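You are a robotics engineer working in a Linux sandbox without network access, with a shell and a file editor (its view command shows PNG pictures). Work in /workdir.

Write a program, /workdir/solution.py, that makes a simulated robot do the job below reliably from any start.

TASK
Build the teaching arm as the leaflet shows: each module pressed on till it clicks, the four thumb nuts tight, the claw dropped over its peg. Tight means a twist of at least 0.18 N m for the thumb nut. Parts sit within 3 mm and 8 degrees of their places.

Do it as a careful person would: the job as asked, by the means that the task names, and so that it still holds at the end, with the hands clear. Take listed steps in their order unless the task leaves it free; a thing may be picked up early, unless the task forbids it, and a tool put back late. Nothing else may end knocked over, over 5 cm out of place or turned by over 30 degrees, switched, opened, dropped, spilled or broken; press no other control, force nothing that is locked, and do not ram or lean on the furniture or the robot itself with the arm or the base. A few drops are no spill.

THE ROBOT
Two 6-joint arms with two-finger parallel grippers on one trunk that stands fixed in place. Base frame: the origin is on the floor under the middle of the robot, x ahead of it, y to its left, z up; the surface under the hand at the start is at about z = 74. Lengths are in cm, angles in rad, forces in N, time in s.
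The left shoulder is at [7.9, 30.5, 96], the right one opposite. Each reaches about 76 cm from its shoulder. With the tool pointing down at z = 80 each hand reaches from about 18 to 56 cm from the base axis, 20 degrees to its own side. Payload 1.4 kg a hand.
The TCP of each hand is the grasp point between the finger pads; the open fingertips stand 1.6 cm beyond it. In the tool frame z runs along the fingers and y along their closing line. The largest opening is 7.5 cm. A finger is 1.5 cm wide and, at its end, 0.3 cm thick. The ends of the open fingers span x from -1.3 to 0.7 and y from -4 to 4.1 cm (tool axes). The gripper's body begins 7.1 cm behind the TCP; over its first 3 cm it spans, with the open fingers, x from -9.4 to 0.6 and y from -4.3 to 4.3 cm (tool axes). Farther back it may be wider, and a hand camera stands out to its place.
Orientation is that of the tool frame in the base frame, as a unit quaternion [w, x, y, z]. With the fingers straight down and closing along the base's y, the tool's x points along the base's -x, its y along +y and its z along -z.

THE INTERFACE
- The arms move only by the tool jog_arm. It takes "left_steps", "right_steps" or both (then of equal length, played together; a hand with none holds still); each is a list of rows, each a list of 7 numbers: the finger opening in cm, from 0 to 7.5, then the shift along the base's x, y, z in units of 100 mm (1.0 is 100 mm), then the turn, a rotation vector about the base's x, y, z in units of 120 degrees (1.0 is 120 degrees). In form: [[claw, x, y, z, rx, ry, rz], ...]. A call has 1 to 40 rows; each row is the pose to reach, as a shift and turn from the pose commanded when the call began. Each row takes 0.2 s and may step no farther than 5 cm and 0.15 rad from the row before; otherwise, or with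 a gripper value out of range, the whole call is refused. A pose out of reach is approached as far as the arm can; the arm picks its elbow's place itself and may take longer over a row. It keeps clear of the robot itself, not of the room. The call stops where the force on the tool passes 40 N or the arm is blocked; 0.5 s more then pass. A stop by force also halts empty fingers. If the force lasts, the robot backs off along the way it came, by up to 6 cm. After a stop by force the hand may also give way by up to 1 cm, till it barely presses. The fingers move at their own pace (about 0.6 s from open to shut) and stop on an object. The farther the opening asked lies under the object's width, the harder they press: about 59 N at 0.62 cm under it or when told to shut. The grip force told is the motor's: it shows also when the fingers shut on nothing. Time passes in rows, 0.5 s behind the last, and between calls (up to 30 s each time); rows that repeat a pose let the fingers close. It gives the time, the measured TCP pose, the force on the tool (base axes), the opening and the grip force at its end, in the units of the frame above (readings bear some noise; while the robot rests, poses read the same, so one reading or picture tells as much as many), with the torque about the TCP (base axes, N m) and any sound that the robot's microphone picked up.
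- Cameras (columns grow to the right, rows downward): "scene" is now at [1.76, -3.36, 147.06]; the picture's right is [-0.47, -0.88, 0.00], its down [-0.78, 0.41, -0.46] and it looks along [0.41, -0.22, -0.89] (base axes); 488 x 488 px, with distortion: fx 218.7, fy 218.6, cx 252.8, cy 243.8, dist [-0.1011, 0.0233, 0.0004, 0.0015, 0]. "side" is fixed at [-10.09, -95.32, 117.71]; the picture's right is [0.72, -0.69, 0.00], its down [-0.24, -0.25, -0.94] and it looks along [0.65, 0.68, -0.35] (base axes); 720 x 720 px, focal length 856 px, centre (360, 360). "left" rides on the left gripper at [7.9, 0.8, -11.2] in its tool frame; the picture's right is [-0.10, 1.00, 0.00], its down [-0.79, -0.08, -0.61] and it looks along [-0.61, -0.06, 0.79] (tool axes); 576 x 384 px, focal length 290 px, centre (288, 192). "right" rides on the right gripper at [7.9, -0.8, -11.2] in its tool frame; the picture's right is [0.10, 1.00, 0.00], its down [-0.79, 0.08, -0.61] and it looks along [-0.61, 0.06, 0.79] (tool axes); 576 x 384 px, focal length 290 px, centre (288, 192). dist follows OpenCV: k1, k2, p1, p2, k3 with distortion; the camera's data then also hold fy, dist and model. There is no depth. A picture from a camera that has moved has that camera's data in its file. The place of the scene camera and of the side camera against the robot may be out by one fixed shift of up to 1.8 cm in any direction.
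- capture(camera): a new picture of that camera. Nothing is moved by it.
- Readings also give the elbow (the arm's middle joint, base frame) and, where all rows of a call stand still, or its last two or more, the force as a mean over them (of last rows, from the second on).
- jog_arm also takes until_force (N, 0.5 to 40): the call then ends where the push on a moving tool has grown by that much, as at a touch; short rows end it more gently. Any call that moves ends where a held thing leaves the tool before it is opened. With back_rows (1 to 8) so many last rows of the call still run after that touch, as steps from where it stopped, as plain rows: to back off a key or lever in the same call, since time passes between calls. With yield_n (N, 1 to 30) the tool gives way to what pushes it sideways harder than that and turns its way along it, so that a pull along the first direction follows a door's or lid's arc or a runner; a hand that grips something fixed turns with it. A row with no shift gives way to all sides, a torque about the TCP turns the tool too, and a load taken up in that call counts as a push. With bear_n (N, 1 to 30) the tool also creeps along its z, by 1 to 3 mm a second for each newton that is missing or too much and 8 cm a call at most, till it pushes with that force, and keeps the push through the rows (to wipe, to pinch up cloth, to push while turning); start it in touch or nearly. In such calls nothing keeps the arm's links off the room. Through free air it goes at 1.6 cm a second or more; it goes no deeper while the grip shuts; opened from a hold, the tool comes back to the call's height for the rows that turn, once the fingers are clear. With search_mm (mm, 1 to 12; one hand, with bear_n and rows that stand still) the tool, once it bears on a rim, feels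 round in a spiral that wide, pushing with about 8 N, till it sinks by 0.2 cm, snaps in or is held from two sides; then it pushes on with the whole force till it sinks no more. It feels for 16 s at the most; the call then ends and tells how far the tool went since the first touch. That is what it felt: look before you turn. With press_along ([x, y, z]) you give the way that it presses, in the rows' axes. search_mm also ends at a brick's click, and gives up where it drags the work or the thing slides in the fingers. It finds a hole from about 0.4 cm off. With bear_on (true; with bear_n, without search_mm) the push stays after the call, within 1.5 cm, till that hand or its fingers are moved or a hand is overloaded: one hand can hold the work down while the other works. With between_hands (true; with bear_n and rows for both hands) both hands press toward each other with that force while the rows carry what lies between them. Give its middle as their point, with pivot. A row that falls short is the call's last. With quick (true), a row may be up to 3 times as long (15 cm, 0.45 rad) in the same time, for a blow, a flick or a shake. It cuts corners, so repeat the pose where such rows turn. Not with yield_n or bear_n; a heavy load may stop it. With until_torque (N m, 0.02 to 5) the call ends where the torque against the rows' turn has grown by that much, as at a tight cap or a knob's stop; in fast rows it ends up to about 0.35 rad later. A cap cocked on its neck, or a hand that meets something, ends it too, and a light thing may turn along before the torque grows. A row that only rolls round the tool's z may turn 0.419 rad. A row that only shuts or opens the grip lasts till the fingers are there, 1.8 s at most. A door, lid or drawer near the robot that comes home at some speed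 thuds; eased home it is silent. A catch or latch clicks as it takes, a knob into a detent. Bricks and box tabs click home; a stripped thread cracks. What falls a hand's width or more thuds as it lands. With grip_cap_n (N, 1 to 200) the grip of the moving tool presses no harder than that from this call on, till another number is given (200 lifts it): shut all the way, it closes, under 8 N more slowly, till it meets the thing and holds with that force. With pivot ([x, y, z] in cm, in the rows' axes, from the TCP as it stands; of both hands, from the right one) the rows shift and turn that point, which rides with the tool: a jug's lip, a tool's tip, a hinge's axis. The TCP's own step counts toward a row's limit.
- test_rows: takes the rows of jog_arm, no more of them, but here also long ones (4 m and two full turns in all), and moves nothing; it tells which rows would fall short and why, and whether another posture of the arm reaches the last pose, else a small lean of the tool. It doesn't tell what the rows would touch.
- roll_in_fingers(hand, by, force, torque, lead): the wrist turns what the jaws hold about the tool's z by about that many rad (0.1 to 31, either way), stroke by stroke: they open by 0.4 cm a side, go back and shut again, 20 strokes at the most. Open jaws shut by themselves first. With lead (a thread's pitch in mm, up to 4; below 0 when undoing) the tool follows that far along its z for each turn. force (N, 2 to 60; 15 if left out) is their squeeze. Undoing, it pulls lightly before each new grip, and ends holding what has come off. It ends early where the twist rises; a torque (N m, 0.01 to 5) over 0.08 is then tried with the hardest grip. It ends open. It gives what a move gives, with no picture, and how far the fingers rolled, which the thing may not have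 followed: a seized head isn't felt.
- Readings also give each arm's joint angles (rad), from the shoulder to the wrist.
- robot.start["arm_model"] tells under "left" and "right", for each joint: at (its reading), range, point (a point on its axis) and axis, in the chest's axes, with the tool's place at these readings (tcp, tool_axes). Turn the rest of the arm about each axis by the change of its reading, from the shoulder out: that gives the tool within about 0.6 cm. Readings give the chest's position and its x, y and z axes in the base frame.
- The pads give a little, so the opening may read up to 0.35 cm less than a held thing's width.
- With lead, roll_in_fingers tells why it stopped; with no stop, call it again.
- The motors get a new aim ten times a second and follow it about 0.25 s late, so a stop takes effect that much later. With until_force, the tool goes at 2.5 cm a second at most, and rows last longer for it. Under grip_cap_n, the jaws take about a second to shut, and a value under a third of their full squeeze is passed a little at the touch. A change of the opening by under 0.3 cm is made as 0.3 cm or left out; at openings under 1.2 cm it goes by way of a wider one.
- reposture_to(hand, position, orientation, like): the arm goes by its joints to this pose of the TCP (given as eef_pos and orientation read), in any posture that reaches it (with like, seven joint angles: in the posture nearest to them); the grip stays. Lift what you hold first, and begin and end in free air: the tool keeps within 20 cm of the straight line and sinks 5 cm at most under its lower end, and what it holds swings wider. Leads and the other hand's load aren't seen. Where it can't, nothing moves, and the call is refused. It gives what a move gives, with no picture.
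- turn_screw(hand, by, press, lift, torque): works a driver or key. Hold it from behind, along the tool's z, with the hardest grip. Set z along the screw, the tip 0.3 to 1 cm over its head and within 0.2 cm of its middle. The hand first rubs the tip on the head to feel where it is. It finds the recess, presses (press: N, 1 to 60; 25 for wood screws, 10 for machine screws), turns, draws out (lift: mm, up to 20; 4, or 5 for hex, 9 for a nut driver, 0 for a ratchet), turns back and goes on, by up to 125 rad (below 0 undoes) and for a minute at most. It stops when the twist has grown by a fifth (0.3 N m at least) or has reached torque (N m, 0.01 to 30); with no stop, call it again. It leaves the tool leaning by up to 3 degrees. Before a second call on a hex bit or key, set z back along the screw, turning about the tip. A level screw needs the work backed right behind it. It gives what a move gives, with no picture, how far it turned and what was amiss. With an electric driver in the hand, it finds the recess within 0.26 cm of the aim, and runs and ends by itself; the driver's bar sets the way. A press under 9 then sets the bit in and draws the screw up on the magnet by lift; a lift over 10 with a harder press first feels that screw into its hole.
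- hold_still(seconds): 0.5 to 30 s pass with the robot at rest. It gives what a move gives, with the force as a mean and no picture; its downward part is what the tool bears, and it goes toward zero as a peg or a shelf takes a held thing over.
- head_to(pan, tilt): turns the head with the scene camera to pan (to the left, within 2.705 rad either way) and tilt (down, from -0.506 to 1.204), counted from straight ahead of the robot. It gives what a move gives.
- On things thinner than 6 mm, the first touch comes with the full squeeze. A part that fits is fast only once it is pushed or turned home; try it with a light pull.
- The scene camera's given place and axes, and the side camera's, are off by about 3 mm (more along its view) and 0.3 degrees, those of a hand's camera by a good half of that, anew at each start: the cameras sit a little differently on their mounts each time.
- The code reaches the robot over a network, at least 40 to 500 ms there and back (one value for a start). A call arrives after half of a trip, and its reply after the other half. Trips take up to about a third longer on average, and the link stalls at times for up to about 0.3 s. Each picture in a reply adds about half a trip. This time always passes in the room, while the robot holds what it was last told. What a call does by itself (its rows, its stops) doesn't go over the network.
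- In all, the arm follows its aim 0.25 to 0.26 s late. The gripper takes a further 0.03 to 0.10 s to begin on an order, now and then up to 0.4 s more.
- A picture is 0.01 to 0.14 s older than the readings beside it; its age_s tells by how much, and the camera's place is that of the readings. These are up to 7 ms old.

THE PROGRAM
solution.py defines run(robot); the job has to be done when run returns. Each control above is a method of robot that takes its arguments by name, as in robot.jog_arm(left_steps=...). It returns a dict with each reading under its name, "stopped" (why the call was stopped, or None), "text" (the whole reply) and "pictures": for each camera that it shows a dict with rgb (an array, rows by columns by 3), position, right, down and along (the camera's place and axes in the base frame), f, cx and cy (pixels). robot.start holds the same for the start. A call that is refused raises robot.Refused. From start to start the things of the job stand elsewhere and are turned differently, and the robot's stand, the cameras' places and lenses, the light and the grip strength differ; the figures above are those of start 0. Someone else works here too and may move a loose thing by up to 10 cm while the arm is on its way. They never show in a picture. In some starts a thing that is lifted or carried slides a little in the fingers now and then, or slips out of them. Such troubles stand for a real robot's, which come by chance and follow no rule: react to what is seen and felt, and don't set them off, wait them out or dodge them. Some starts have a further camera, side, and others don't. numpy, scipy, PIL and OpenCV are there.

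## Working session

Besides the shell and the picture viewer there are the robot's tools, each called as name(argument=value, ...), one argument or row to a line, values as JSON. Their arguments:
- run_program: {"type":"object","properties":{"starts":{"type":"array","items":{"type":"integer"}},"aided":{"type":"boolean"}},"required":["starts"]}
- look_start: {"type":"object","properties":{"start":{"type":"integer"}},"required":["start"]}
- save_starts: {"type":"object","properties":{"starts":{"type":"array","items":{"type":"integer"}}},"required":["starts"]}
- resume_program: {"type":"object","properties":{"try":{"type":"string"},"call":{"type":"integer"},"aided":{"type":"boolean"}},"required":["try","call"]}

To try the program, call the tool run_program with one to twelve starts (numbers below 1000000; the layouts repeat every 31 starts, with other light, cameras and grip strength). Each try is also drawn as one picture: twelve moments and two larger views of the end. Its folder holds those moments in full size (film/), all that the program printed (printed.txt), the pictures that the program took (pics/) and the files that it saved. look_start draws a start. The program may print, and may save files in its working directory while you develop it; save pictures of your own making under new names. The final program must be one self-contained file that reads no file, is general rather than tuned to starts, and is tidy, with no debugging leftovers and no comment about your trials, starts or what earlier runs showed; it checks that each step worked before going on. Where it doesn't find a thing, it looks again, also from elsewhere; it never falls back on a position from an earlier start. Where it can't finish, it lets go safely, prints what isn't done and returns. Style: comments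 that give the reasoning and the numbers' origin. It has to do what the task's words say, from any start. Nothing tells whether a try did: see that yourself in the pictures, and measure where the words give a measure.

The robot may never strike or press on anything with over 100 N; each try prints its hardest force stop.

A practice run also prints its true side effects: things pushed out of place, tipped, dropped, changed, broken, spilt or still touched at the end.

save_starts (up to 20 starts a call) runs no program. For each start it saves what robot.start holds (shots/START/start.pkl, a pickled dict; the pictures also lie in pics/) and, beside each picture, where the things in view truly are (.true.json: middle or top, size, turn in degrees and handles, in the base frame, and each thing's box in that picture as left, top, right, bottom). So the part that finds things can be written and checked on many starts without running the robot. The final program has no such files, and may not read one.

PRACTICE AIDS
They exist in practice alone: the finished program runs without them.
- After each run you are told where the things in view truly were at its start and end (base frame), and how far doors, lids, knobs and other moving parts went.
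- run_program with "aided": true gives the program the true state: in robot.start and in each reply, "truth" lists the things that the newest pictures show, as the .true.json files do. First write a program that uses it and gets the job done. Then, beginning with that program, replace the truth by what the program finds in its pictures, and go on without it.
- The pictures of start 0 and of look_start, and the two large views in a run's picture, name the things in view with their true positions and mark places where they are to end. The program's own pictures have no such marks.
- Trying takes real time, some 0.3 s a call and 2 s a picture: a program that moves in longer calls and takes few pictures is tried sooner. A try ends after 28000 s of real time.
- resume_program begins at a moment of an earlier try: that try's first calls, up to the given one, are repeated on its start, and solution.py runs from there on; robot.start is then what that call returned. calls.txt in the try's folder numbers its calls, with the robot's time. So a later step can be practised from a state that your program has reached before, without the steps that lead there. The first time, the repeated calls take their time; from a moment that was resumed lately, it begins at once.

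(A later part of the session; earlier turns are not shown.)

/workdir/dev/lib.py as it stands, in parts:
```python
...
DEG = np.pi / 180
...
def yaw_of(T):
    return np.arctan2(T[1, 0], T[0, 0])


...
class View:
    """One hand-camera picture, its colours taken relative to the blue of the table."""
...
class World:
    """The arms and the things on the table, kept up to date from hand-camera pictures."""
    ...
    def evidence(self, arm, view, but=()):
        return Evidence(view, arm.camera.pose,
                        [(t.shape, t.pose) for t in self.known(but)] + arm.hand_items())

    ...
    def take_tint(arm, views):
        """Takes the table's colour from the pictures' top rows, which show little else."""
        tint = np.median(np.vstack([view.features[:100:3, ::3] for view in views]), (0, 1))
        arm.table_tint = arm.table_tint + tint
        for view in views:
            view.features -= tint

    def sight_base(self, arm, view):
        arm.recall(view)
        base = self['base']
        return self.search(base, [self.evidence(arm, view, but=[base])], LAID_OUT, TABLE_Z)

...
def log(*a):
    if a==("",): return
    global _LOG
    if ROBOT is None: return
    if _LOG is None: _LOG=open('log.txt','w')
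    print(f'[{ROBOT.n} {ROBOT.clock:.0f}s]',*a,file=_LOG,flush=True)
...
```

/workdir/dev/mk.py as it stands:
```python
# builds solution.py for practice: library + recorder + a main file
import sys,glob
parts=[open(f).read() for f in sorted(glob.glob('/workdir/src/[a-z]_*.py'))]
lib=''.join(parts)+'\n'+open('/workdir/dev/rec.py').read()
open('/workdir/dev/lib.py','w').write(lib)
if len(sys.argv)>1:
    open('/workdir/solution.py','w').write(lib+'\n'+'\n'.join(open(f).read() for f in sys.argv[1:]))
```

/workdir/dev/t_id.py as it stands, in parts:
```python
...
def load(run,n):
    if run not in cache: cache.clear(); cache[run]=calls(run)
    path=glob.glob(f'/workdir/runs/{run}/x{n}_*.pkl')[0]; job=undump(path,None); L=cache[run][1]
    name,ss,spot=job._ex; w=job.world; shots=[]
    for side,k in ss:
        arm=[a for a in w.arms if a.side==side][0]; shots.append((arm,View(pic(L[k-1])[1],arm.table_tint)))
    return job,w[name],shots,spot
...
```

```bash
cd /workdir/dev; cat tools.py | head -80; cat t_ex.py | head -50; cat ../runs/042_start352/pics/002_right.json; cat ../src/e_arm.py
```

```text
import sys,pickle,json,time,glob,os; sys.path.insert(0,'/workdir/dev')
os.environ.setdefault('OPENBLAS_NUM_THREADS','1')
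from lib import *
from vw import sheet,up
np.set_printoptions(precision=2,suppress=True,linewidth=200)
NAMES={'arm base':'base','battery pack':'battery','spacer':'spacer','deck plate':'deck','claw':'claw','control board':'board','radio module':'radio','base servo':'servo','thumb nut':'nut','turret disc':'disc','large joint servo':'shoulder'}
def calls(run):
    f=open(f'/workdir/runs/{run}/calls.pkl','rb'); st=pickle.load(f); L=[]
    while True:
        try: L.append(pickle.load(f))
        except (EOFError,pickle.UnpicklingError): return st,L
def pic(c):
    (k,p),=c[3]['pictures'].items(); p=dict(p); p['rgb']=cv2.imdecode(p['rgb'],1); return k,p
def truth(start):
    o=[]
    for t in json.load(open(f'/workdir/shots/{start%31}/pics/000_left.true.json'))['things']:
        n=NAMES[t['name']]; T=pose((*t['centre'][:2],t['foot_top_z'][0]),yaw=np.radians(t['yaw'])); T=T@pose(-SHAPES[n].middle*[1,1,0]) if n=='claw' else T
        o.append((n,T))
    return o
def draw(view,cam,edges,k=2,box=None,extra=(),flip=False):
    im=cv2.resize(view.rgb.astype('u1'),None,fx=k,fy=k,interpolation=cv2.INTER_CUBIC); Ci=inv(cam)
    def dots(uv,cols):
        for p,c in zip((uv+.5)*k-.5,cols):
            if abs(p).max()<5000: cv2.circle(im,tuple(np.round(p*8).astype(int)),8,c,-1,cv2.LINE_AA,3)
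    for t,e in edges.items(): dots(view.project(move(Ci@t.pose,e.points)),[(0,255,0) if h>.5 else (255,0,0) for h in e.hit])
    for sh,T in extra:
        T=Ci@T; P=move(T,sh.outline(-T[:3,3]@T[:3,:3],.25)[0]); P=P[P[:,2]>2]; dots(view.project(P),[(255,255,0)]*len(P))
    if box: im=im[box[1]*k:box[3]*k,box[0]*k:box[2]*k]
    return im[::-1,::-1].copy() if flip else im
from tools import *
# replays a run offline from a snapshot, as long as the calls agree in kind
class Replay:
    class Refused(Exception): pass
    def __init__(s,run,n): s.start,s.L=calls(run); s.n=n; s.clock=0
    def __getattr__(s,name):
        if name.startswith('__'): raise AttributeError(name)
        def call(**kw):
            c=s.L[s.n]
            if c[1]!=name: raise SystemExit(f'diverged at {s.n+1}: {name} vs {c[1]}')
            s.n+=1; r=dict(c[3]); s.clock=r.get('clock',s.clock)
            if r.get('pictures'): k,p=pic(c); r['pictures']={k:p}
            return r
        return call
import lib
path=glob.glob(f'/workdir/runs/{sys.argv[1]}/j*{sys.argv[2]}.pkl')[0]; n=int(os.path.basename(path)[1:].split('_')[0])
r=Replay(sys.argv[1],n); job=undump(path,r)
for t in job.world.things.values(): t.__dict__.setdefault('fitted',False); t.__dict__.setdefault('edge_weight',0)
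lib.log=lambda *a:(print(f'[{r.n}]',*a) if a[0]!='look' and r.n>=int(sys.argv[3]) else None); lib.snap=lambda *a:None; lib.dump=lambda *a:None; lib.ROBOT=r
job.build()
{"position": [26.13, -21.78, 106.89], "right": [-0.4722, 0.8815, -0.0079], "down": [0.5961, 0.3259, 0.7338], "along": [0.6494, 0.3418, -0.6793], "f": 289.8, "cx": 288.0, "cy": 192.0, "age_s": 0.047}

# ---------------------------------------------------------------- the arms

JOINTS = [0, 1, 3, 4, 5, 6]                 # the third of the seven readings is a dummy
DOWN = np.diag([-1., 1., -1.])              # the tool pointing down, closing along y
WIDEST = 7.5                                # the fingers' largest opening
ROW_UNITS = np.array([10.] * 3 + [120 * DEG] * 3)       # those of jog_arm

# A finger's sections along the tool's z: (z, x from, x to, thickness), from the hand pictures.
FINGER_SECTIONS = [(1.65, -.8, .25, .28), (-1., -2.8, .5, .72), (-5., -5.6, .4, 2.55),
                   (-7.1, -7.5, .4, 2.7)]


def finger_section(side, z, x0, x1, thickness):
    return [(x, side * y, z) for x in (x0, x1) for y in (0, thickness)]


FINGERS = {side: [Wedge(finger_section(side, *a), finger_section(side, *b))
                  for a, b in zip(FINGER_SECTIONS, FINGER_SECTIONS[1:])] for side in SIDES}
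PALM = Shape([box(FINGER, (-9.4, .6), 13., (-9., -6.))])


def tool_axes(heading, tilt):
    """Fingers down, then swung by tilt about their closing line toward the heading."""
    return about(2, heading) @ about(1, -np.asarray(tilt, float)) @ DOWN


class Setback(Exception):
    """A step went wrong in a way that a fresh attempt may mend; blame: by the way it was tried."""

    def __init__(self, reason, blame=True):
        super().__init__(reason)
        self.blame = blame


class Stopped(Setback):
    """The robot ended a move early."""


class Arm:
    """Kinematics and reading errors of one arm, and the moves that it makes.

    Joint angles are kept in one convention for both arms: swing, shoulder, elbow, wrist pitch,
    wrist yaw and roll, the last two being zero with the tool in the arm's plane.
    """

    # The readings' errors: six joint offsets, the sag of four joints under weight, and a shift.
    # Two degrees each add up to the task's 2 to 6 degrees at the tool.
    ERROR_SPREAD = [.035] * 6 + [.035] * 4 + [.5] * 3
    # What that model leaves over, and the joint travel (rad) after which it is a new draw.
    SLACK, SLACK_TRAVEL = np.array([.07] * 3 + [.25 * DEG] * 3), .6
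    # Friction makes each joint stop about this far short of its command (read off in free air).
    STICTION = np.array([.1, .17, .17, .5, .33, .33]) * DEG
    # N m per rad between a joint's command and its link (from the force read when pressing).
    STIFFNESS = np.array([300., 300., 300., 20., 20., 20.])
    # This near to straight, the elbow may turn only so far a row: if it goes faster, the hand is
    # up to 3 cm from where it reads for a second or two.
    STRETCHED, STRETCHED_STEP = .48, 1.6 * DEG

    def __init__(self, robot, side, kalman):
        self.robot, self.side, self.kalman = robot, side, kalman
        model = robot.start['arm_model'][side]
        chest = np.array(robot.start['chest position'])
        points, axes = np.array(model['point'])[JOINTS] + chest, np.array(model['axis'])[JOINTS]
        tool = pose(chest + model['tcp'], nearest_rotation(np.array(model['tool_axes']).T))
        outward = unit((points[1] - points[0]) * [1, 1, 0])
        self.signs = np.sign([axes[0, 2], 1, 1, 1, -axes[4] @ outward, axes[5] @ tool[:3, 2]])
        self.zero = np.array([0, 0, 0, 0, np.pi / 2, 0])
        limits = self.signs * (np.array(model['range'])[JOINTS].T - self.zero)
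        self.limits = np.sort(limits, 0)
        q = self.signs * (np.array(model['at'])[JOINTS] - self.zero)
        # Links as complex numbers (up + i outward), each for a joint angle of zero.
        wrist = points[4] + axes[4] * ((points[5] - points[4]) @ axes[4])
        chain = np.vstack([points[:4], wrist])
        self.links = (np.diff(chain @ UP + 1j * chain @ outward)
                      * np.exp(-1j * np.r_[0, np.cumsum(q[1:4])]))
        self.foot, self.grip_offset = points[0], (tool[:3, 3] - wrist) @ tool[:3, :3]

        self.q, self.aim = q, q
        self.opening = self.gap = WIDEST
        self.errors = np.zeros(len(self.ERROR_SPREAD))
        kalman.enrol(self, self.ERROR_SPREAD)
        self.tool = Frame(kalman, self, np.eye(4), self.SLACK)
        self.table_tint = np.zeros(3, 'f4')
        view = View(robot.start['pictures'][side], self.table_tint)
        self.reported_mount = inv(tool) @ view.reported
        # The task gives a hand camera's mount to about 1.5 mm and 0.2 degrees.
        self.camera = Frame(kalman, self.tool, self.reported_mount, [.15] * 3 + [.3 * DEG] * 3)
        self.held, self.clicks = None, 0
        # What a command has to be beyond its reading: for friction, and for all else.
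        self.drag, self.offset = np.zeros(6), np.zeros(6)

    # ---- kinematics

    def skeleton(self, q):
        """Tool poses, and the places of foot, shoulder, elbow, wrist and wrist centre."""
        q = np.asarray(q)
        pitch = np.concatenate([0 * q[..., :1], np.cumsum(q[..., 1:4], -1)], -1)
        plane = np.cumsum(self.links * np.exp(1j * pitch), -1)
        plane = np.concatenate([0 * plane[..., :1], plane], -1)[..., None]
        swing = about(2, q[..., 0])
        joints = self.foot + plane.real * UP + plane.imag * swing[..., None, :, 0]
        R = (swing @ about(1, pitch[..., 3] - np.pi) @ about(0, -q[..., 4])
             @ about(2, -q[..., 5]) @ DOWN)
        return pose(joints[..., 4, :] + R @ self.grip_offset, R), joints

    def forward(self, q):
        return self.skeleton(q)[0]

    def inverse(self, T):
        """Elbow-up joint angles for poses as the motors read them; NaN where out of reach."""
        wrist = T[..., :3, 3] - T[..., :3, :3] @ self.grip_offset - self.foot
        swing = np.arctan2(wrist[..., 1], wrist[..., 0])
        M = about(2, -swing) @ T[..., :3, :3] @ DOWN
        pitch = np.arctan2(M[..., 0, 2], M[..., 2, 2]) + np.pi
        yaw = np.arcsin(np.clip(M[..., 1, 2], -1, 1))
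        roll = -np.arctan2(M[..., 1, 0], M[..., 1, 1])
        column, upper, fore, hand = self.links
        reach = (wrist[..., 2] + 1j * np.hypot(wrist[..., 0], wrist[..., 1])
                 - column - hand * np.exp(1j * pitch))
        cosine = (abs(reach) ** 2 - abs(upper) ** 2 - abs(fore) ** 2) / (2 * abs(upper * fore))
        elbow = np.arccos(np.where(abs(cosine) < 1, cosine, np.nan)) - np.angle(fore / upper)
        shoulder = np.angle(reach) - np.angle(upper + fore * np.exp(1j * elbow))
        return np.stack([swing, shoulder, elbow, pitch - shoulder - elbow, yaw, roll], -1)

    def room(self, q):
        """The least angle by which joints may still turn; the elbow ends just short of straight."""
        room = np.minimum(q - self.limits[0], self.limits[1] - q).min(-1)
        return np.nan_to_num(np.minimum(room, .5 * (self.crook(q) - .06)), nan=-1.)

    def crook(self, q):
        """How far the elbow is from straight."""
        return q[..., 2] + np.angle(self.links[2] / self.links[1])

    def jacobian(self, q):
        T, joints = self.skeleton(q)
        swing = about(2, q[0])
        yaw_axis = -(swing @ about(1, q[1:4].sum() - np.pi))[:, 0]
        axes = np.array([UP, swing[:, 1], swing[:, 1], swing[:, 1], yaw_axis, T[:3, 2]])
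        return np.vstack([np.cross(axes, T[:3, 3] - joints[[0, 1, 2, 3, 4, 4]]).T, axes.T])

    def sag(self, q):
        """The pattern of the weight's torque on the shoulder, elbow and two wrist joints.

        Rough masses at the elbow, wrist and mid-hand do, as the filter scales each joint's share.
        """
        T, joints = self.skeleton(q)
        hand = T[..., :3, :] @ [-4.4, 0, -14., 1]
        places = np.concatenate([joints, hand[..., None, :]], -2) @ about(2, q[..., 0])
        _, shoulder, elbow, wrist, _, hand = np.moveaxis(places[..., 0], -1, 0)
        sideways = (places[..., 5, 1] - places[..., 4, 1]) * -np.cos(q[..., 1:4].sum(-1))
        return np.stack([hand + elbow + .7 * wrist - 2.7 * shoulder,
                         hand + .7 * wrist - 1.7 * elbow, hand - wrist, sideways], -1) / 50

    def bent(self, q):
        """The true joint angles at these readings."""
        bent = q + self.errors[:6]
        bent[..., 1:5] += self.sag(q) * self.errors[6:10]
        return bent

    def true_pose(self, q):
        return pose(self.errors[10:]) @ self.forward(self.bent(np.asarray(q)))

    def joints_for(self, T):
        """The readings at which the tool truly has this pose."""
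        bent = self.inverse(pose(-self.errors[10:]) @ T @ inv(self.tool.local))
        q = bent
        for _ in range(3):
            q = q + bent - self.bent(q)
        return q

    # ---- the filter's side

    @property
    def pose(self):
        return self.true_pose(self.q)

    def locate(self):
        slopes = np.zeros((6, len(self.kalman.cov)))
        J = self.jacobian(self.bent(self.q))
        slopes[:, self.index] = np.c_[J, J[:, 1:5] * self.sag(self.q), np.eye(6)[:, :3]]
        return self.pose, slopes

    def shift(self, step):
        self.errors = self.errors + step

    def unsettle(self, keep):
        """Forgets all but this share of what was learnt about the tool's slack."""
        self.kalman.fade(self.tool, keep, self.SLACK)
        self.tool.local = nudged(np.eye(4), keep * step_between(np.eye(4), self.tool.local))

    def arrive(self, T):
        """Takes in a new reading of the tool's pose."""
        q = self.inverse(T)
        if np.isfinite(q).all():
            self.unsettle(.9 * np.exp(-np.abs(q - self.q).sum() / self.SLACK_TRAVEL))
            self.q = q

    def read(self, reply):
        q = self.signs * (np.array(reply[self.side + '_joint angles'])[JOINTS] - self.zero)
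        self.arrive(pose(reply[self.side + '_eef_pos'], self.forward(q)[:3, :3]))
        self.gap = reply[self.side + '_finger_gap']
        self.squeeze = reply[self.side + '_finger_force']
        self.force = np.array(reply[self.side + '_force'])
        self.torque = np.array(reply[self.side + '_ft_torque'])

    def listen(self, reply):
        heard = str(reply.get('heard'))
        self.clicks += 'snap' in heard or 'click' in heard
        if reply.get('heard') or reply.get('stopped'): log('   HEARD', heard, reply.get('stopped'))   #DEV
        return reply

    def capture(self):
        reply = self.listen(self.robot.capture(camera=self.side))
        view = View(reply['pictures'][self.side], self.table_tint)
        view.n = getattr(self.robot, 'n', 0)   #DEV
        self.recall(view)
        return view

    def recall(self, view):
        """Takes the arm to stand as it did for this picture."""
        self.arrive(view.reported @ inv(self.reported_mount))

    def hand_items(self):
        T = self.tool.pose
        return [(wedge, T @ pose((0, side * self.gap / 2, 0)))
                for side in SIDES for wedge in FINGERS[side]] + [(PALM, T)]

    # ---- moving

    def jog(self, path, openings=None, **manner):
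        """Plays joint angles row by row; the rows count from the last command."""
        openings = np.broadcast_to(self.opening if openings is None else openings, len(path))
        path = np.clip(path, self.limits[0] + .02, self.limits[1] - .02)
        # A little under jog_arm's limits of 5 cm (15 if quick) a row; it takes 40 rows a call.
        stride = 13. if manner.get('quick') else 4.5
        rows = [(q, float(opening)) for a, b, opening in zip([self.aim, *path], path, openings)
                for q in self.between(a, b, stride)]
        start = self.forward(self.aim)
        steps = [[opening, *(step_between(start, self.forward(q)) / ROW_UNITS).tolist()]
                 for q, opening in rows[:40]]
        reply = self.listen(self.robot.jog_arm(**{self.side + '_steps': steps}, **manner))
        self.read(reply)
        # A row that falls short ends the call as a stop does, with the command at the reading.
        stop = reply['stopped'] or re.search('out of reach.*|$', reply['text'])[0]
        done = int(re.search(r'row (\d+)|$', stop)[1] or len(steps))
        self.aim, self.opening = rows[done - 1]
        if stop:
            self.aim, self.offset = self.q, np.zeros(6)
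            # Opening a grip that is wound up counts as falling short, but only in angle.
            if 'short by 0.0 cm' not in stop:
                raise Stopped(stop)
        if rows[done:]:
            self.jog(*zip(*rows[done:]), **manner)

    def between(self, start, end, stride):
        """Joint angles from start (left out) to end, the tool making at most this stride.

        jog_arm allows 0.03 rad of turn for each centimetre that it allows of shift.
        """
        poses = self.forward(np.linspace(start, end, 5))
        steps = np.array([step_between(a, b) for a, b in zip(poses, poses[1:])])
        count = 4 * max(np.linalg.norm(steps[:, :3], axis=1).max() / stride,
                        np.linalg.norm(steps[:, 3:], axis=1).max() / (.032 * stride))
        if min(self.crook(start), self.crook(end)) < self.STRETCHED:
            count = max(count, abs(end[2] - start[2]) / self.STRETCHED_STEP)
        return list(np.linspace(start, end, max(1, int(np.ceil(count))) + 1)[1:])

    def line(self, waypoints, stride, start=None):
        """Tool poses along straight lines through the waypoints."""
        poses = [self.tool.pose if start is None else start]
        for T in waypoints:
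            origin, step = poses[-1], step_between(poses[-1], T)
            count = int(max(np.linalg.norm(step[:3]) / stride, np.linalg.norm(step[3:]) / .09)) + 1
            poses += [nudged(origin, step * (k + 1) / count) for k in range(count)]
        return poses[1:]

    def rows_for(self, poses, friction=1.):
        """Commands that lead the tool through the poses, allowing for each joint's friction.

        The allowance builds up four times as fast as a joint moves, so tiny moves get little of it.
        """
        path = self.joints_for(np.array(poses))
        if not np.isfinite(path).all():
            raise Setback('the arm cannot reach that far')
        rows, most = [], friction * self.STICTION
        for before, q in zip(np.vstack([self.q, path]), path):
            self.drag = np.clip(self.drag + 4 * (q - before), -most, most)
            rows.append(q + self.drag + self.offset)
        return rows

    def give(self, force, point):
        """How far beyond its place each joint is to be sent to push with this force at a point.

        The wrist is far softer than the arm, so a command that merely lies below a tilted tool
        would push along the fingers and shove the work aside.
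        """
        lever = point - self.tool.pose[:3, 3]
        return self.jacobian(self.q).T @ np.r_[force, np.cross(lever, force)] / 100 / self.STIFFNESS

    def steer(self, *waypoints, stride=1., free=True, friction=1.):
        """Straight moves; where they end free of any touch, they show what commands are off by."""
        rows = self.rows_for(self.line(waypoints, stride), friction)
        self.jog(rows + rows[-1:])
        if free:
            self.offset = self.aim - self.q - self.drag
```

```bash
cd /workdir; python - <<'E'
import glob,re,json,os
# base positions across all runs known
import collections
out=[]
for d in sorted(glob.glob('runs/*')):
    fs=glob.glob(d+'/pics/000_scene*.json')
    out.append((d,fs))
print(out[-1], len(out))
E
ls runs/041_start345 | head -30; ls shots; ls shots/11
```

```text
('runs/tmp', []) 242
calls.pkl
calls.txt
film
film.png
j113_rado.pkl
j138_spa1.pkl
j156_spa2.pkl
j173_spa3.pkl
j190_spa4.pkl
j207_deck.pkl
j21_boad.pkl
j230_nut1.pkl
j249_tig1.pkl
j333_nut2.pkl
j353_tig2.pkl
j442_nut3.pkl
j462_tig3.pkl
j52_baty.pkl
j543_nut4.pkl
j562_tig4.pkl
j650_disc.pkl
j674_shor.pkl
j711_uppr.pkl
j727_elbw.pkl
j748_form.pkl
j770_head.pkl
j789_claw.pkl
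j88_sero.pkl
log.txt
ov
0
1
10
11
12
13
14
15
16
17
18
19
2
20
21
22
23
24
25
26
27
28
29
3
30
4
5
6
7
8
9
pics
start.pkl
```

save_starts(
  starts=[352,2000,2001,2002,2003,2004,2005,2006,2007,2008,2009,2010,2011,2012,2013,2014,2015,2016,2017,2018],
)

```text
shots/352: start.pkl, pics/000_scene.true.json, pics/000_right.true.json, pics/000_left.true.json, pics/000_side.true.json
shots/2000: start.pkl, pics/000_scene.true.json, pics/000_right.true.json, pics/000_left.true.json, pics/000_side.true.json
shots/2001: start.pkl, pics/000_scene.true.json, pics/000_right.true.json, pics/000_left.true.json, pics/000_side.true.json
shots/2002: start.pkl, pics/000_scene.true.json, pics/000_right.true.json, pics/000_left.true.json, pics/000_side.true.json
shots/2003: start.pkl, pics/000_scene.true.json, pics/000_right.true.json, pics/000_left.true.json, pics/000_side.true.json
shots/2004: start.pkl, pics/000_scene.true.json, pics/000_right.true.json, pics/000_left.true.json, pics/000_side.true.json
shots/2005: start.pkl, pics/000_scene.true.json, pics/000_right.true.json, pics/000_left.true.json, pics/000_side.true.json
shots/2006: start.pkl, pics/000_scene.true.json, pics/000_right.true.json, pics/000_left.true.json, pics/000_side.true.json
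shots/2007: start.pkl, pics/000_scene.true.json, pics/000_right.true.json, pics/000_left.true.json, pics/000_side.true.json
shots/2008: start.pkl, pics/000_scene.true.json, pics/000_right.true.json, pics/000_left.true.json, pics/000_side.true.json
shots/2009: start.pkl, pics/000_scene.true.json, pics/000_right.true.json, pics/000_left.true.json, pics/000_side.true.json
shots/2010: start.pkl, pics/000_scene.true.json, pics/000_right.true.json, pics/000_left.true.json, pics/000_side.true.json
shots/2011: start.pkl, pics/000_scene.true.json, pics/000_right.true.json, pics/000_left.true.json, pics/000_side.true.json
shots/2012: start.pkl, pics/000_scene.true.json, pics/000_right.true.json, pics/000_left.true.json, pics/000_side.true.json
shots/2013: start.pkl, pics/000_scene.true.json, pics/000_right.true.json, pics/000_left.true.json, pics/000_side.true.json
shots/2014: start.pkl, pics/000_scene.true.json, pics/000_right.true.json, pics/000_left.true.json, pics/000_side.true.json
shots/2015: start.pkl, pics/000_scene.true.json, pics/000_right.true.json, pics/000_left.true.json, pics/000_side.true.json
shots/2016: start.pkl, pics/000_scene.true.json, pics/000_right.true.json, pics/000_left.true.json, pics/000_side.true.json
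shots/2017: start.pkl, pics/000_scene.true.json, pics/000_right.true.json, pics/000_left.true.json, pics/000_side.true.json
shots/2018: start.pkl, pics/000_scene.true.json, pics/000_right.true.json, pics/000_left.true.json, pics/000_side.true.json
```

```bash
cd /workdir; python - <<'E'
import glob,json,os
for d in sorted(glob.glob('shots/*'),key=lambda d:int(d.split('/')[1])):
    n=int(d.split('/')[1])
    f=d+'/pics/000_scene.true.json'
    if not os.path.exists(f): f=d+'/pics/000_left.true.json'
    T=json.load(open(f))['things']
    b=[t for t in T if t['name']=='arm base']
    print(n,n%31,b[0]['centre'] if b else None, b[0]['yaw'] if b else None)
E
```

```text
0 0 [47.9, -25.8, 77.2] -97.0
1 1 [51.8, -12.6, 77.2] -80.0
2 2 [55.3, 5.3, 77.2] -88.0
3 3 [51.2, -6.2, 77.2] -93.0
4 4 [54.5, -4.2, 77.2] -87.0
5 5 [54.3, -6.5, 77.2] -89.0
6 6 [52.9, -0.3, 77.2] -100.0
7 7 [48.5, -6.5, 77.2] -98.0
8 8 [48.7, 6.1, 77.2] -92.0
9 9 [51.3, -7.3, 77.2] -108.0
10 10 [50.5, -4.2, 77.2] -89.0
11 11 [48.8, -27.8, 77.2] -85.0
12 12 [49.3, -8.1, 77.2] -89.0
13 13 [51.8, 3.5, 77.2] -90.0
14 14 [50.3, 4.4, 77.2] -84.0
15 15 [51.0, -0.7, 77.2] -88.0
16 16 [58.8, -0.5, 77.2] -90.0
17 17 [55.6, -2.7, 77.2] -87.0
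18 18 [49.6, -0.5, 77.2] -85.0
19 19 [50.2, 0.5, 77.2] -93.0
20 20 [51.9, -4.7, 77.2] -82.0
21 21 [51.6, -2.1, 77.2] -104.0
22 22 [48.6, 3.4, 77.2] -86.0
23 23 [58.3, -4.3, 77.2] -92.0
24 24 [48.5, -3.2, 77.2] -90.0
25 25 [53.1, -5.6, 77.2] -93.0
26 26 [52.0, -6.3, 77.2] -84.0
27 27 [50.9, 4.4, 77.2] -88.0
28 28 [54.0, -5.5, 77.2] -74.0
29 29 [48.6, -5.5, 77.2] -91.0
30 30 [54.8, -0.1, 77.2] -102.0
352 11 [48.8, -27.8, 77.2] -85.0
2000 16 [58.8, -0.5, 77.2] -90.0
2001 17 [55.6, -2.7, 77.2] -87.0
2002 18 [49.6, -0.6, 77.2] -85.0
2003 19 [50.2, 0.5, 77.2] -93.0
2004 20 [51.9, -4.7, 77.2] -82.0
2005 21 [51.6, -2.1, 77.2] -104.0
2006 22 [48.6, 3.4, 77.2] -86.0
2007 23 [58.3, -4.3, 77.2] -92.0
2008 24 [48.5, -3.2, 77.2] -90.0
2009 25 [53.1, -5.6, 77.2] -93.0
2010 26 [52.0, -6.3, 77.2] -84.0
2011 27 [50.9, 4.4, 77.2] -88.0
2012 28 [54.0, -5.5, 77.2] -74.0
2013 29 [48.6, -5.5, 77.2] -91.0
2014 30 [54.8, -0.1, 77.2] -102.0
2015 0 [47.9, -25.8, 77.2] -97.0
2016 1 [51.8, -12.6, 77.2] -80.0
2017 2 [55.3, 5.3, 77.2] -88.0
2018 3 [51.2, -6.2, 77.2] -93.0
```

```bash
cd /workdir/dev; python mk.py; cat > t_352.py <<'E'
from tools import *
import lib
from PIL import Image
st=pickle.load(open('/workdir/shots/352/start.pkl','rb'))
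class R:
    start=st
    class Refused(Exception): pass
lib.log=lambda *a:print(*a); lib.snap=lambda *a:None
w=World(R); right=w.arms[0]
ims=[]
for n in ('002','005','007','010'):
    d=f'/workdir/runs/042_start352/pics/{n}_right'
    p=json.load(open(d+'.json')); p['rgb']=np.array(Image.open(d+'.png').convert('RGB'))
    v=View(p,right.table_tint); w.take_tint(right,[v])
    m,T=w.sight_base(right,v)
    print(n,right.table_tint,m,None if T is None else (T[:3,3],yaw_of(T)/DEG))
    e=w.evidence(right,v)
    print('  like max class counts',np.bincount(e.like[1:].argmax(0).ravel()+1,minlength=15))
    if n=='002':
        print('slate',np.median(v.features[60:90,170:230].reshape(-1,3),0), 'rgb',np.median(v.rgb[60:90,170:230].reshape(-1,3),0))
        print('table near',np.median(v.features[60:120,280:340].reshape(-1,3),0), 'rgb',np.median(v.rgb[60:120,280:340].reshape(-1,3),0))
        print('orange',np.median(v.features[195:210,290:310].reshape(-1,3),0))
        print('leaflet',np.median(v.features[290:300,20:40].reshape(-1,3),0), np.median(v.rgb[290:300,20:40].reshape(-1,3),0))
        print('finger',np.median(v.features[230:270,150:200].reshape(-1,3),0))
    if n=='005':
        print('slate',np.median(v.features[70:90,340:400].reshape(-1,3),0), 'rgb',np.median(v.rgb[70:90,340:400].reshape(-1,3),0))
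        print('table near',np.median(v.features[20:50,280:340].reshape(-1,3),0), 'rgb',np.median(v.rgb[20:50,280:340].reshape(-1,3),0))
        print('orange',np.median(v.features[165:200,500:560].reshape(-1,3),0))
        print('finger',np.median(v.features[230:270,150:200].reshape(-1,3),0))
    ims.append(np.clip(128+25*(e.like[SLATE]-e.back),0,255).astype('u1'))
cv2.imwrite('/workdir/v/e352.png',cv2.resize(np.vstack([np.hstack(ims[:2]),np.hstack(ims[2:])]),None,fx=2,fy=2))
E
python t_352.py; cat ../src/b_shapes.py | head -40
```

```text
002 [-0.2   0.17  5.37] 0.16588157986026833 (array([ 44.44, -33.45,  74.  ]), np.float64(-152.74423233622548))
  like max class counts [    0 13113  8838   220  5076  5686  1099   252   162    37   218  1911  9290  9263   131]
slate [ 0.13  0.   -0.44] rgb [114. 124. 148.]
table near [-0.01 -0.06  0.06] rgb [181. 227. 255.]
orange [ 0.59 -0.64 -0.22]
leaflet [ 0.19 -0.16  0.2 ] [249.5 254.  255. ]
finger [ 0.13 -0.04 -0.74]
005 [-0.21  0.15  5.39] -0.0556751115857443 (array([78.65,  1.26, 74.  ]), np.float64(-144.58944315798914))
  like max class counts [    0 14225  5062   160  9473  3717  1895    32   397    16  1457  3146 13250  2416    50]
slate [ 0.14  0.01 -0.46] rgb [115. 125. 149.]
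table near [ 0.   -0.02  0.02] rgb [177. 221. 255.]
orange [ 0.59 -0.55 -0.21]
finger [ 0.16 -0.04 -0.74]
007 [-0.21  0.23  5.15] 0.04790270260610717 (array([ 51.6 , -24.98,  74.  ]), np.float64(-51.07016061176049))
  like max class counts [    0 20967 10402   115  1821  8274   790   325   108     0     0  2915   837  6033  2709]
010 [-0.22  0.17  5.36] 0.15863845135022087 (array([ 38.34, -33.46,  74.  ]), np.float64(-154.71172248318234))
  like max class counts [    0 12320  5450   357  9210  7254  1154    19   495    67  1043  3511 12301  1930   185]


# ---------------------------------------------------------------- the kit's shapes
# Sizes are in cm, measured in hand-camera pictures of the kit. Each shape has its origin in the
# middle of its underside (under its socket, if it has one) and its x along the base's when fitted.

BASE_TOP, TRAY_TOP, STAND_TOP = 1.385, .8, 1.4
STUDS = [(x, y) for y in (3.6, -3.6) for x in (-8.7, .3)]       # those far from the robot first
LEAFLET_WIDTH, LEAFLET_SLOPE = 41.5, 1.08                       # it leans back on a stand


def seat_wall(x, y, length, width):
    """The low white wall around a module's seat on the base."""
    thick, z = .29, (BASE_TOP, 1.87)
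    dx, dy = (length - thick) / 2, (width - thick) / 2
    return ([box(WHITE, span(x, length), span(y + s * dy, thick), z) for s in SIDES]
            + [box(WHITE, span(x + s * dx, thick), span(y, width), z) for s in SIDES])


def claw_link(side, start, end):
    dx, dy = np.subtract(end, start)
    x, y = np.add(start, end) / 2
    return box(GREY, span(x, np.hypot(dx, dy)), span(side * y, .59), (.02, 1.13),
               side * np.arctan2(dy, dx))


# The rim of its socket tells which way round a fallen part lies.
SOCKET = box(ANY, 1.4, .9, (-.03, 0))
SHAPES = {kind: Shape(solids) for kind, solids in {
    'base': [box(SLATE, 21.76, 13., (.77, BASE_TOP)),
             *[rod(STEEL, .56, x, y, (BASE_TOP, 5.6)) for x, y in STUDS],
             *[rod(ALU, .56, x, y, (5.6, 6.38)) for x, y in STUDS],
             *seat_wall(-4.21, 0, 4.65, 2.67), *seat_wall(6.79, -3.79, 6.29, 3.69),
             *seat_wall(6.79, 3.02, 6.27, 4.67),
             *[rod(BLACK, 3.17, a * 9.48, b * 5.08, (0, .15)) for a in SIDES for b in SIDES]],
    'battery': [box(BLUE, 5.52, 2.93, (0, 1.78))],
    'board': [box(BLACK, 5.48, 3.91, (0, 1.35)), box(GREEN, 5.28, 3.7, (1.35, 1.44)),
              box(WHITE, span(1.39, 1.38), 2.37, (1.44, 1.71)),
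              box(GOLD, span(1.39, .43), 1.55, (1.71, 2.34)),
              box(BLACK, span(-1.28, 1.36), span(-.08, 1.36), (1.44, 1.56)),
```

View /workdir/v/e352.png

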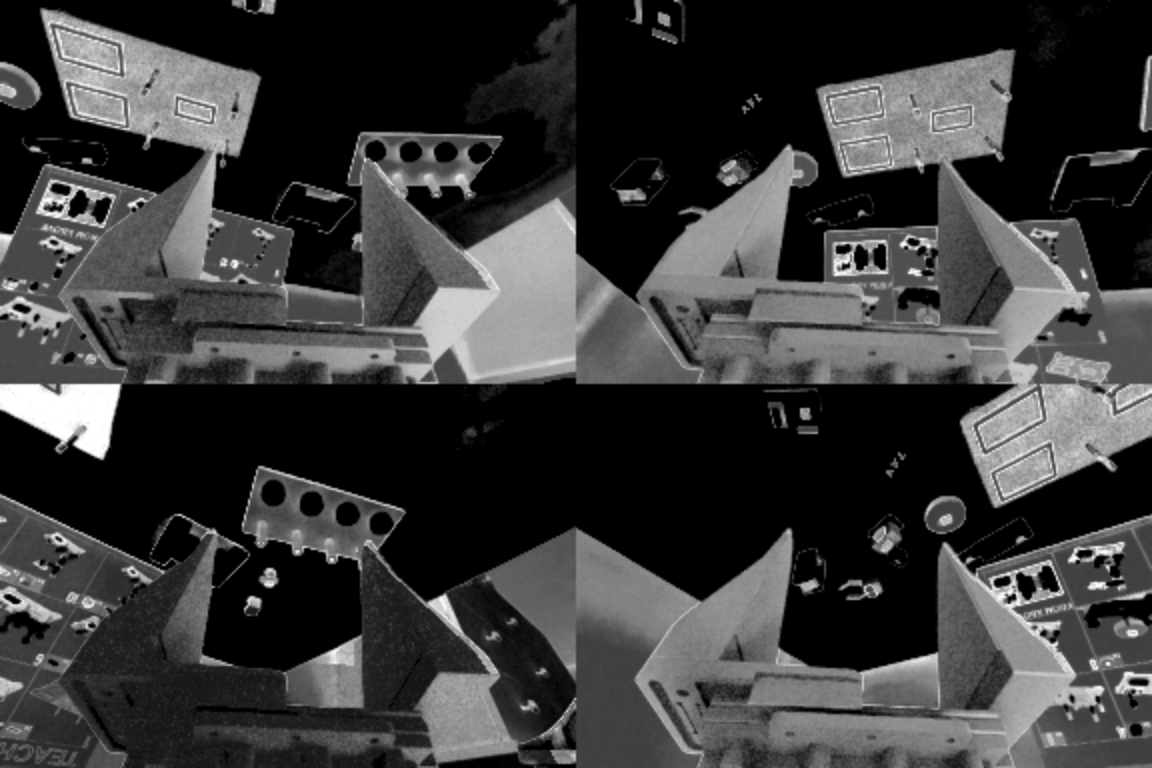

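```bash
cd /workdir; nproc; cat > dev/t_clip.py <<'E'
import glob,os,cv2,numpy as np,sys
from multiprocessing import Pool
def one(d):
    out={}
    for side in ('right','left'):
        fs=sorted(glob.glob(f'{d}/pics/*_{side}.png'),key=lambda f:int(os.path.basename(f).split('_')[0]))[1:]
        if len(fs)<4: return None
        r=[]
        for f in fs[:5]:
            im=cv2.imread(f)[:100,:,::-1].reshape(-1,3).astype(int)
            blue=im[:,2]-im[:,0]>25
            r.append(((im[blue,2]>=252).mean() if blue.any() else 0,*np.median(im,0)))
        late=[]
        for f in fs[5::12]:
            im=cv2.imread(f)[...,::-1].reshape(-1,3).astype(int)
            blue=(im[:,2]-im[:,0]>35)&(im[:,1]>110)
            late.append((im[blue,2]>=252).mean() if blue.any() else 0)
        r=np.array(r); out[side]=(r[:,0].mean(),r[:,0].max(),np.median(r[:,1:],0),np.mean(late) if late else -1)
    return d,out
if __name__=='__main__':
    ds=sorted(glob.glob('runs/0[2-4]*_start*'))
    with Pool(4) as p: R=[r for r in p.map(one,ds) if r]
    rows=sorted([(o[s][0],o[s][1],d,s,o[s][2],o[s][3]) for d,o in R for s in o],key=lambda r:-r[0])
    print(len(rows))
    for r in rows[:30]: print('%.2f %.2f'%r[:2],*r[2:5],'%.2f'%r[5])
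    print(np.percentile([r[0] for r in rows],[50,75,90,95]))
E
python dev/t_clip.py
```

```text
2
314
0.49 0.59 runs/036_start259 left [188. 219. 252.] 0.68
0.43 0.80 runs/028_start128 left [156. 193. 247.] 0.13
0.37 0.54 runs/036_start259 right [174. 203. 241.] 0.29
0.28 0.95 runs/035_start221 right [146. 178. 222.] 0.06
0.22 0.60 runs/038_start323 left [156. 186. 220.] 0.07
0.17 0.49 runs/033_start204 left [165. 166. 191.] 0.02
0.16 0.44 runs/030_start169 left [155. 175. 217.] 0.03
0.13 0.47 runs/031_start2094 right [162. 191. 228.] -1.00
0.12 0.47 runs/037_start309 left [151. 177. 212.] 0.00
0.11 0.43 runs/037_start308 left [139. 173. 217.] 0.05
0.11 0.41 runs/032_start2187 right [160. 186. 228.] -1.00
0.11 0.34 runs/036_start257 left [130. 150. 191.] 0.02
0.10 0.26 runs/041_start339 left [150. 173. 201.] 0.03
0.10 0.29 runs/038_start318 left [140. 168. 212.] 0.00
0.10 0.35 runs/038_start319 right [160. 182. 212.] 0.01
0.10 0.27 runs/037_start310 left [136. 167. 204.] 0.00
0.09 0.28 runs/027_start1016 left [159. 183. 207.] 0.00
0.09 0.36 runs/032_start2187 left [139. 160. 204.] 0.00
0.08 0.38 runs/036_start261 left [141. 170. 209.] 0.00
0.07 0.17 runs/041_start344 right [128. 165. 217.] 0.14
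0.07 0.25 runs/036_start265 left [163. 190. 223.] 0.01
0.07 0.32 runs/041_start336 left [142. 170. 210.] 0.01
0.06 0.18 runs/033_start196 left [134. 165. 205.] 0.02
0.05 0.27 runs/035_start236 left [138. 162. 197.] 0.02
0.05 0.13 runs/027_start103 left [132. 172. 217.] 0.02
0.05 0.25 runs/037_start309 right [142. 159. 186.] 0.00
0.05 0.21 runs/037_start300 left [140. 165. 197.] 0.00
0.04 0.22 runs/030_start171 left [125. 151. 187.] 0.00
0.04 0.19 runs/031_start2010 left [141. 166. 195.] -1.00
0.04 0.18 runs/039_start327 left [146. 167. 191.] 0.00
[0.0001184  0.00045837 0.03341797 0.09411131]
```

```bash
cd /workdir; cat > dev/t_clip2.py <<'E'
import cv2,numpy as np
for f in ['runs/042_start352/pics/002_right.png','runs/042_start352/pics/005_right.png','runs/042_start352/pics/007_right.png','runs/042_start352/pics/010_right.png']:
    im=cv2.GaussianBlur(cv2.imread(f)[:100,:,::-1].astype('f4'),(0,0),.6).reshape(-1,3)
    L=np.log(im+10); r=L[:,0]-L[:,1]; b=L[:,2]-L[:,1]
    m=abs(r-np.median(r))<.04
    print(f,np.median(r))
    for lo in (150,180,200,210,220,230,240,245,250,253):
        hi={150:180,180:200,240:245,245:250,250:253,253:256}.get(lo,lo+10)
        k=m&(im[:,2]>=lo)&(im[:,2]<hi)
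        if k.sum()>20: print('  ',lo,k.sum(),'%.3f %.3f'%(np.median(r[k]),np.median(b[k])))
E
python dev/t_clip2.py; grep -n "features\|take_tint\|table_tint" src/*.py; cat dev/t_sv.py | head -40; ls runs/036_start259/pics | sort -n | head -40
```

```text
runs/042_start352/pics/002_right.png -0.20029497
   150 544 -0.220 0.259
   180 522 -0.225 0.251
   200 850 -0.225 0.239
   210 1122 -0.220 0.232
   220 1460 -0.215 0.231
   230 2231 -0.214 0.233
   240 1960 -0.219 0.237
   245 2207 -0.216 0.236
   250 4359 -0.208 0.189
   253 27141 -0.205 0.146
runs/042_start352/pics/005_right.png -0.21106148
   150 560 -0.211 0.246
   180 802 -0.227 0.251
   200 386 -0.231 0.246
   210 466 -0.231 0.243
   220 599 -0.232 0.241
   230 837 -0.226 0.240
   240 643 -0.221 0.239
   245 885 -0.218 0.238
   250 4828 -0.215 0.158
   253 37174 -0.212 0.138
runs/042_start352/pics/007_right.png -0.21362805
   150 1443 -0.231 0.252
   180 12937 -0.226 0.237
   200 12539 -0.226 0.241
   210 10450 -0.220 0.239
   220 7425 -0.188 0.226
   230 939 -0.181 0.218
runs/042_start352/pics/010_right.png -0.21504164
   150 701 -0.221 0.256
   180 716 -0.234 0.252
   200 419 -0.235 0.244
   210 570 -0.235 0.243
   220 725 -0.230 0.244
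   230 1059 -0.225 0.244
   240 728 -0.224 0.245
   245 1034 -0.221 0.244
   250 4044 -0.219 0.179
   253 27125 -0.217 0.166
src/c_vision.py:5:def colour_features(rgb):
src/c_vision.py:11:# Each colour's features less the table's, as they spread in hand pictures of the kit:
src/c_vision.py:36:def misfit(features, colour):
src/c_vision.py:37:    z = np.einsum('...i,...ij->...j', features - TINT[colour], WHITEN[colour])
src/c_vision.py:41:def likeness(features, colour):
src/c_vision.py:43:    z = (features - TINT[colour]) @ WHITEN[colour]
src/c_vision.py:50:    def __init__(self, picture, table_tint):
src/c_vision.py:57:        self.features = colour_features(cv2.GaussianBlur(self.rgb, (0, 0), .6)) - table_tint
src/c_vision.py:124:        features = sample(self.view.features, line)
src/c_vision.py:126:        fit = 1 / (1 + (misfit(features[:, :-8], left[:, None]) / 45) ** 2)
src/c_vision.py:127:        fit /= 1 + (misfit(features[:, 8:], right[:, None]) / 45) ** 2
src/c_vision.py:130:        got = (features[:, 7:-1] - features[:, 1:-7]) * weight
src/c_vision.py:170:        features = view.features[::self.CELL, ::self.CELL]
src/c_vision.py:171:        self.like = np.stack([likeness(features, c) for c in range(len(TINT))])
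src/e_arm.py:85:        self.table_tint = np.zeros(3, 'f4')
src/e_arm.py:86:        view = View(robot.start['pictures'][side], self.table_tint)
src/e_arm.py:216:        view = View(reply['pictures'][self.side], self.table_tint)
src/f_world.py:330:    def take_tint(arm, views):
src/f_world.py:332:        tint = np.median(np.vstack([view.features[:100:3, ::3] for view in views]), (0, 1))
src/f_world.py:333:        arm.table_tint = arm.table_tint + tint
src/f_world.py:335:            view.features -= tint
src/f_world.py:368:            self.take_tint(arm, views)
src/h_job.py:474:            world.take_tint(right, [view])
from tools import *
import lib
for run in sys.argv[1:]:
    path=glob.glob(f'/workdir/runs/{run}/j*boad.pkl')[0]
    job=undump(path,None); w=job.world
    b=w['base'].pose; l=w['leaflet'].pose
    print(run,'base',b[:2,3].round(1),'leaflet',l[:2,3].round(1),round(yaw_of(l)/DEG),'rel',(l-b)[:2,3].round(1),'head',w['head'].pose[:3,3].round(1), round(float(w['head'].support),2),'tint',w.arms[0].table_tint.round(2),w.arms[1].table_tint.round(2))
000_left.json
000_left.png
000_right.json
000_right.png
000_scene.json
000_scene.png
000_side.json
000_side.png
002_right.json
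002_right.png
005_right.json
005_right.png
007_right.json
007_right.png
010_right.json
010_right.png
012_right.json
012_right.png
015_left.json
015_left.png
017_left.json
017_left.png
020_left.json
020_left.png
022_left.json
022_left.png
025_left.json
025_left.png
029_right.json
029_right.png
032_right.json
032_right.png
035_right.json
035_right.png
038_right.json
038_right.png
041_right.json
041_right.png
043_right.json
043_right.png
```

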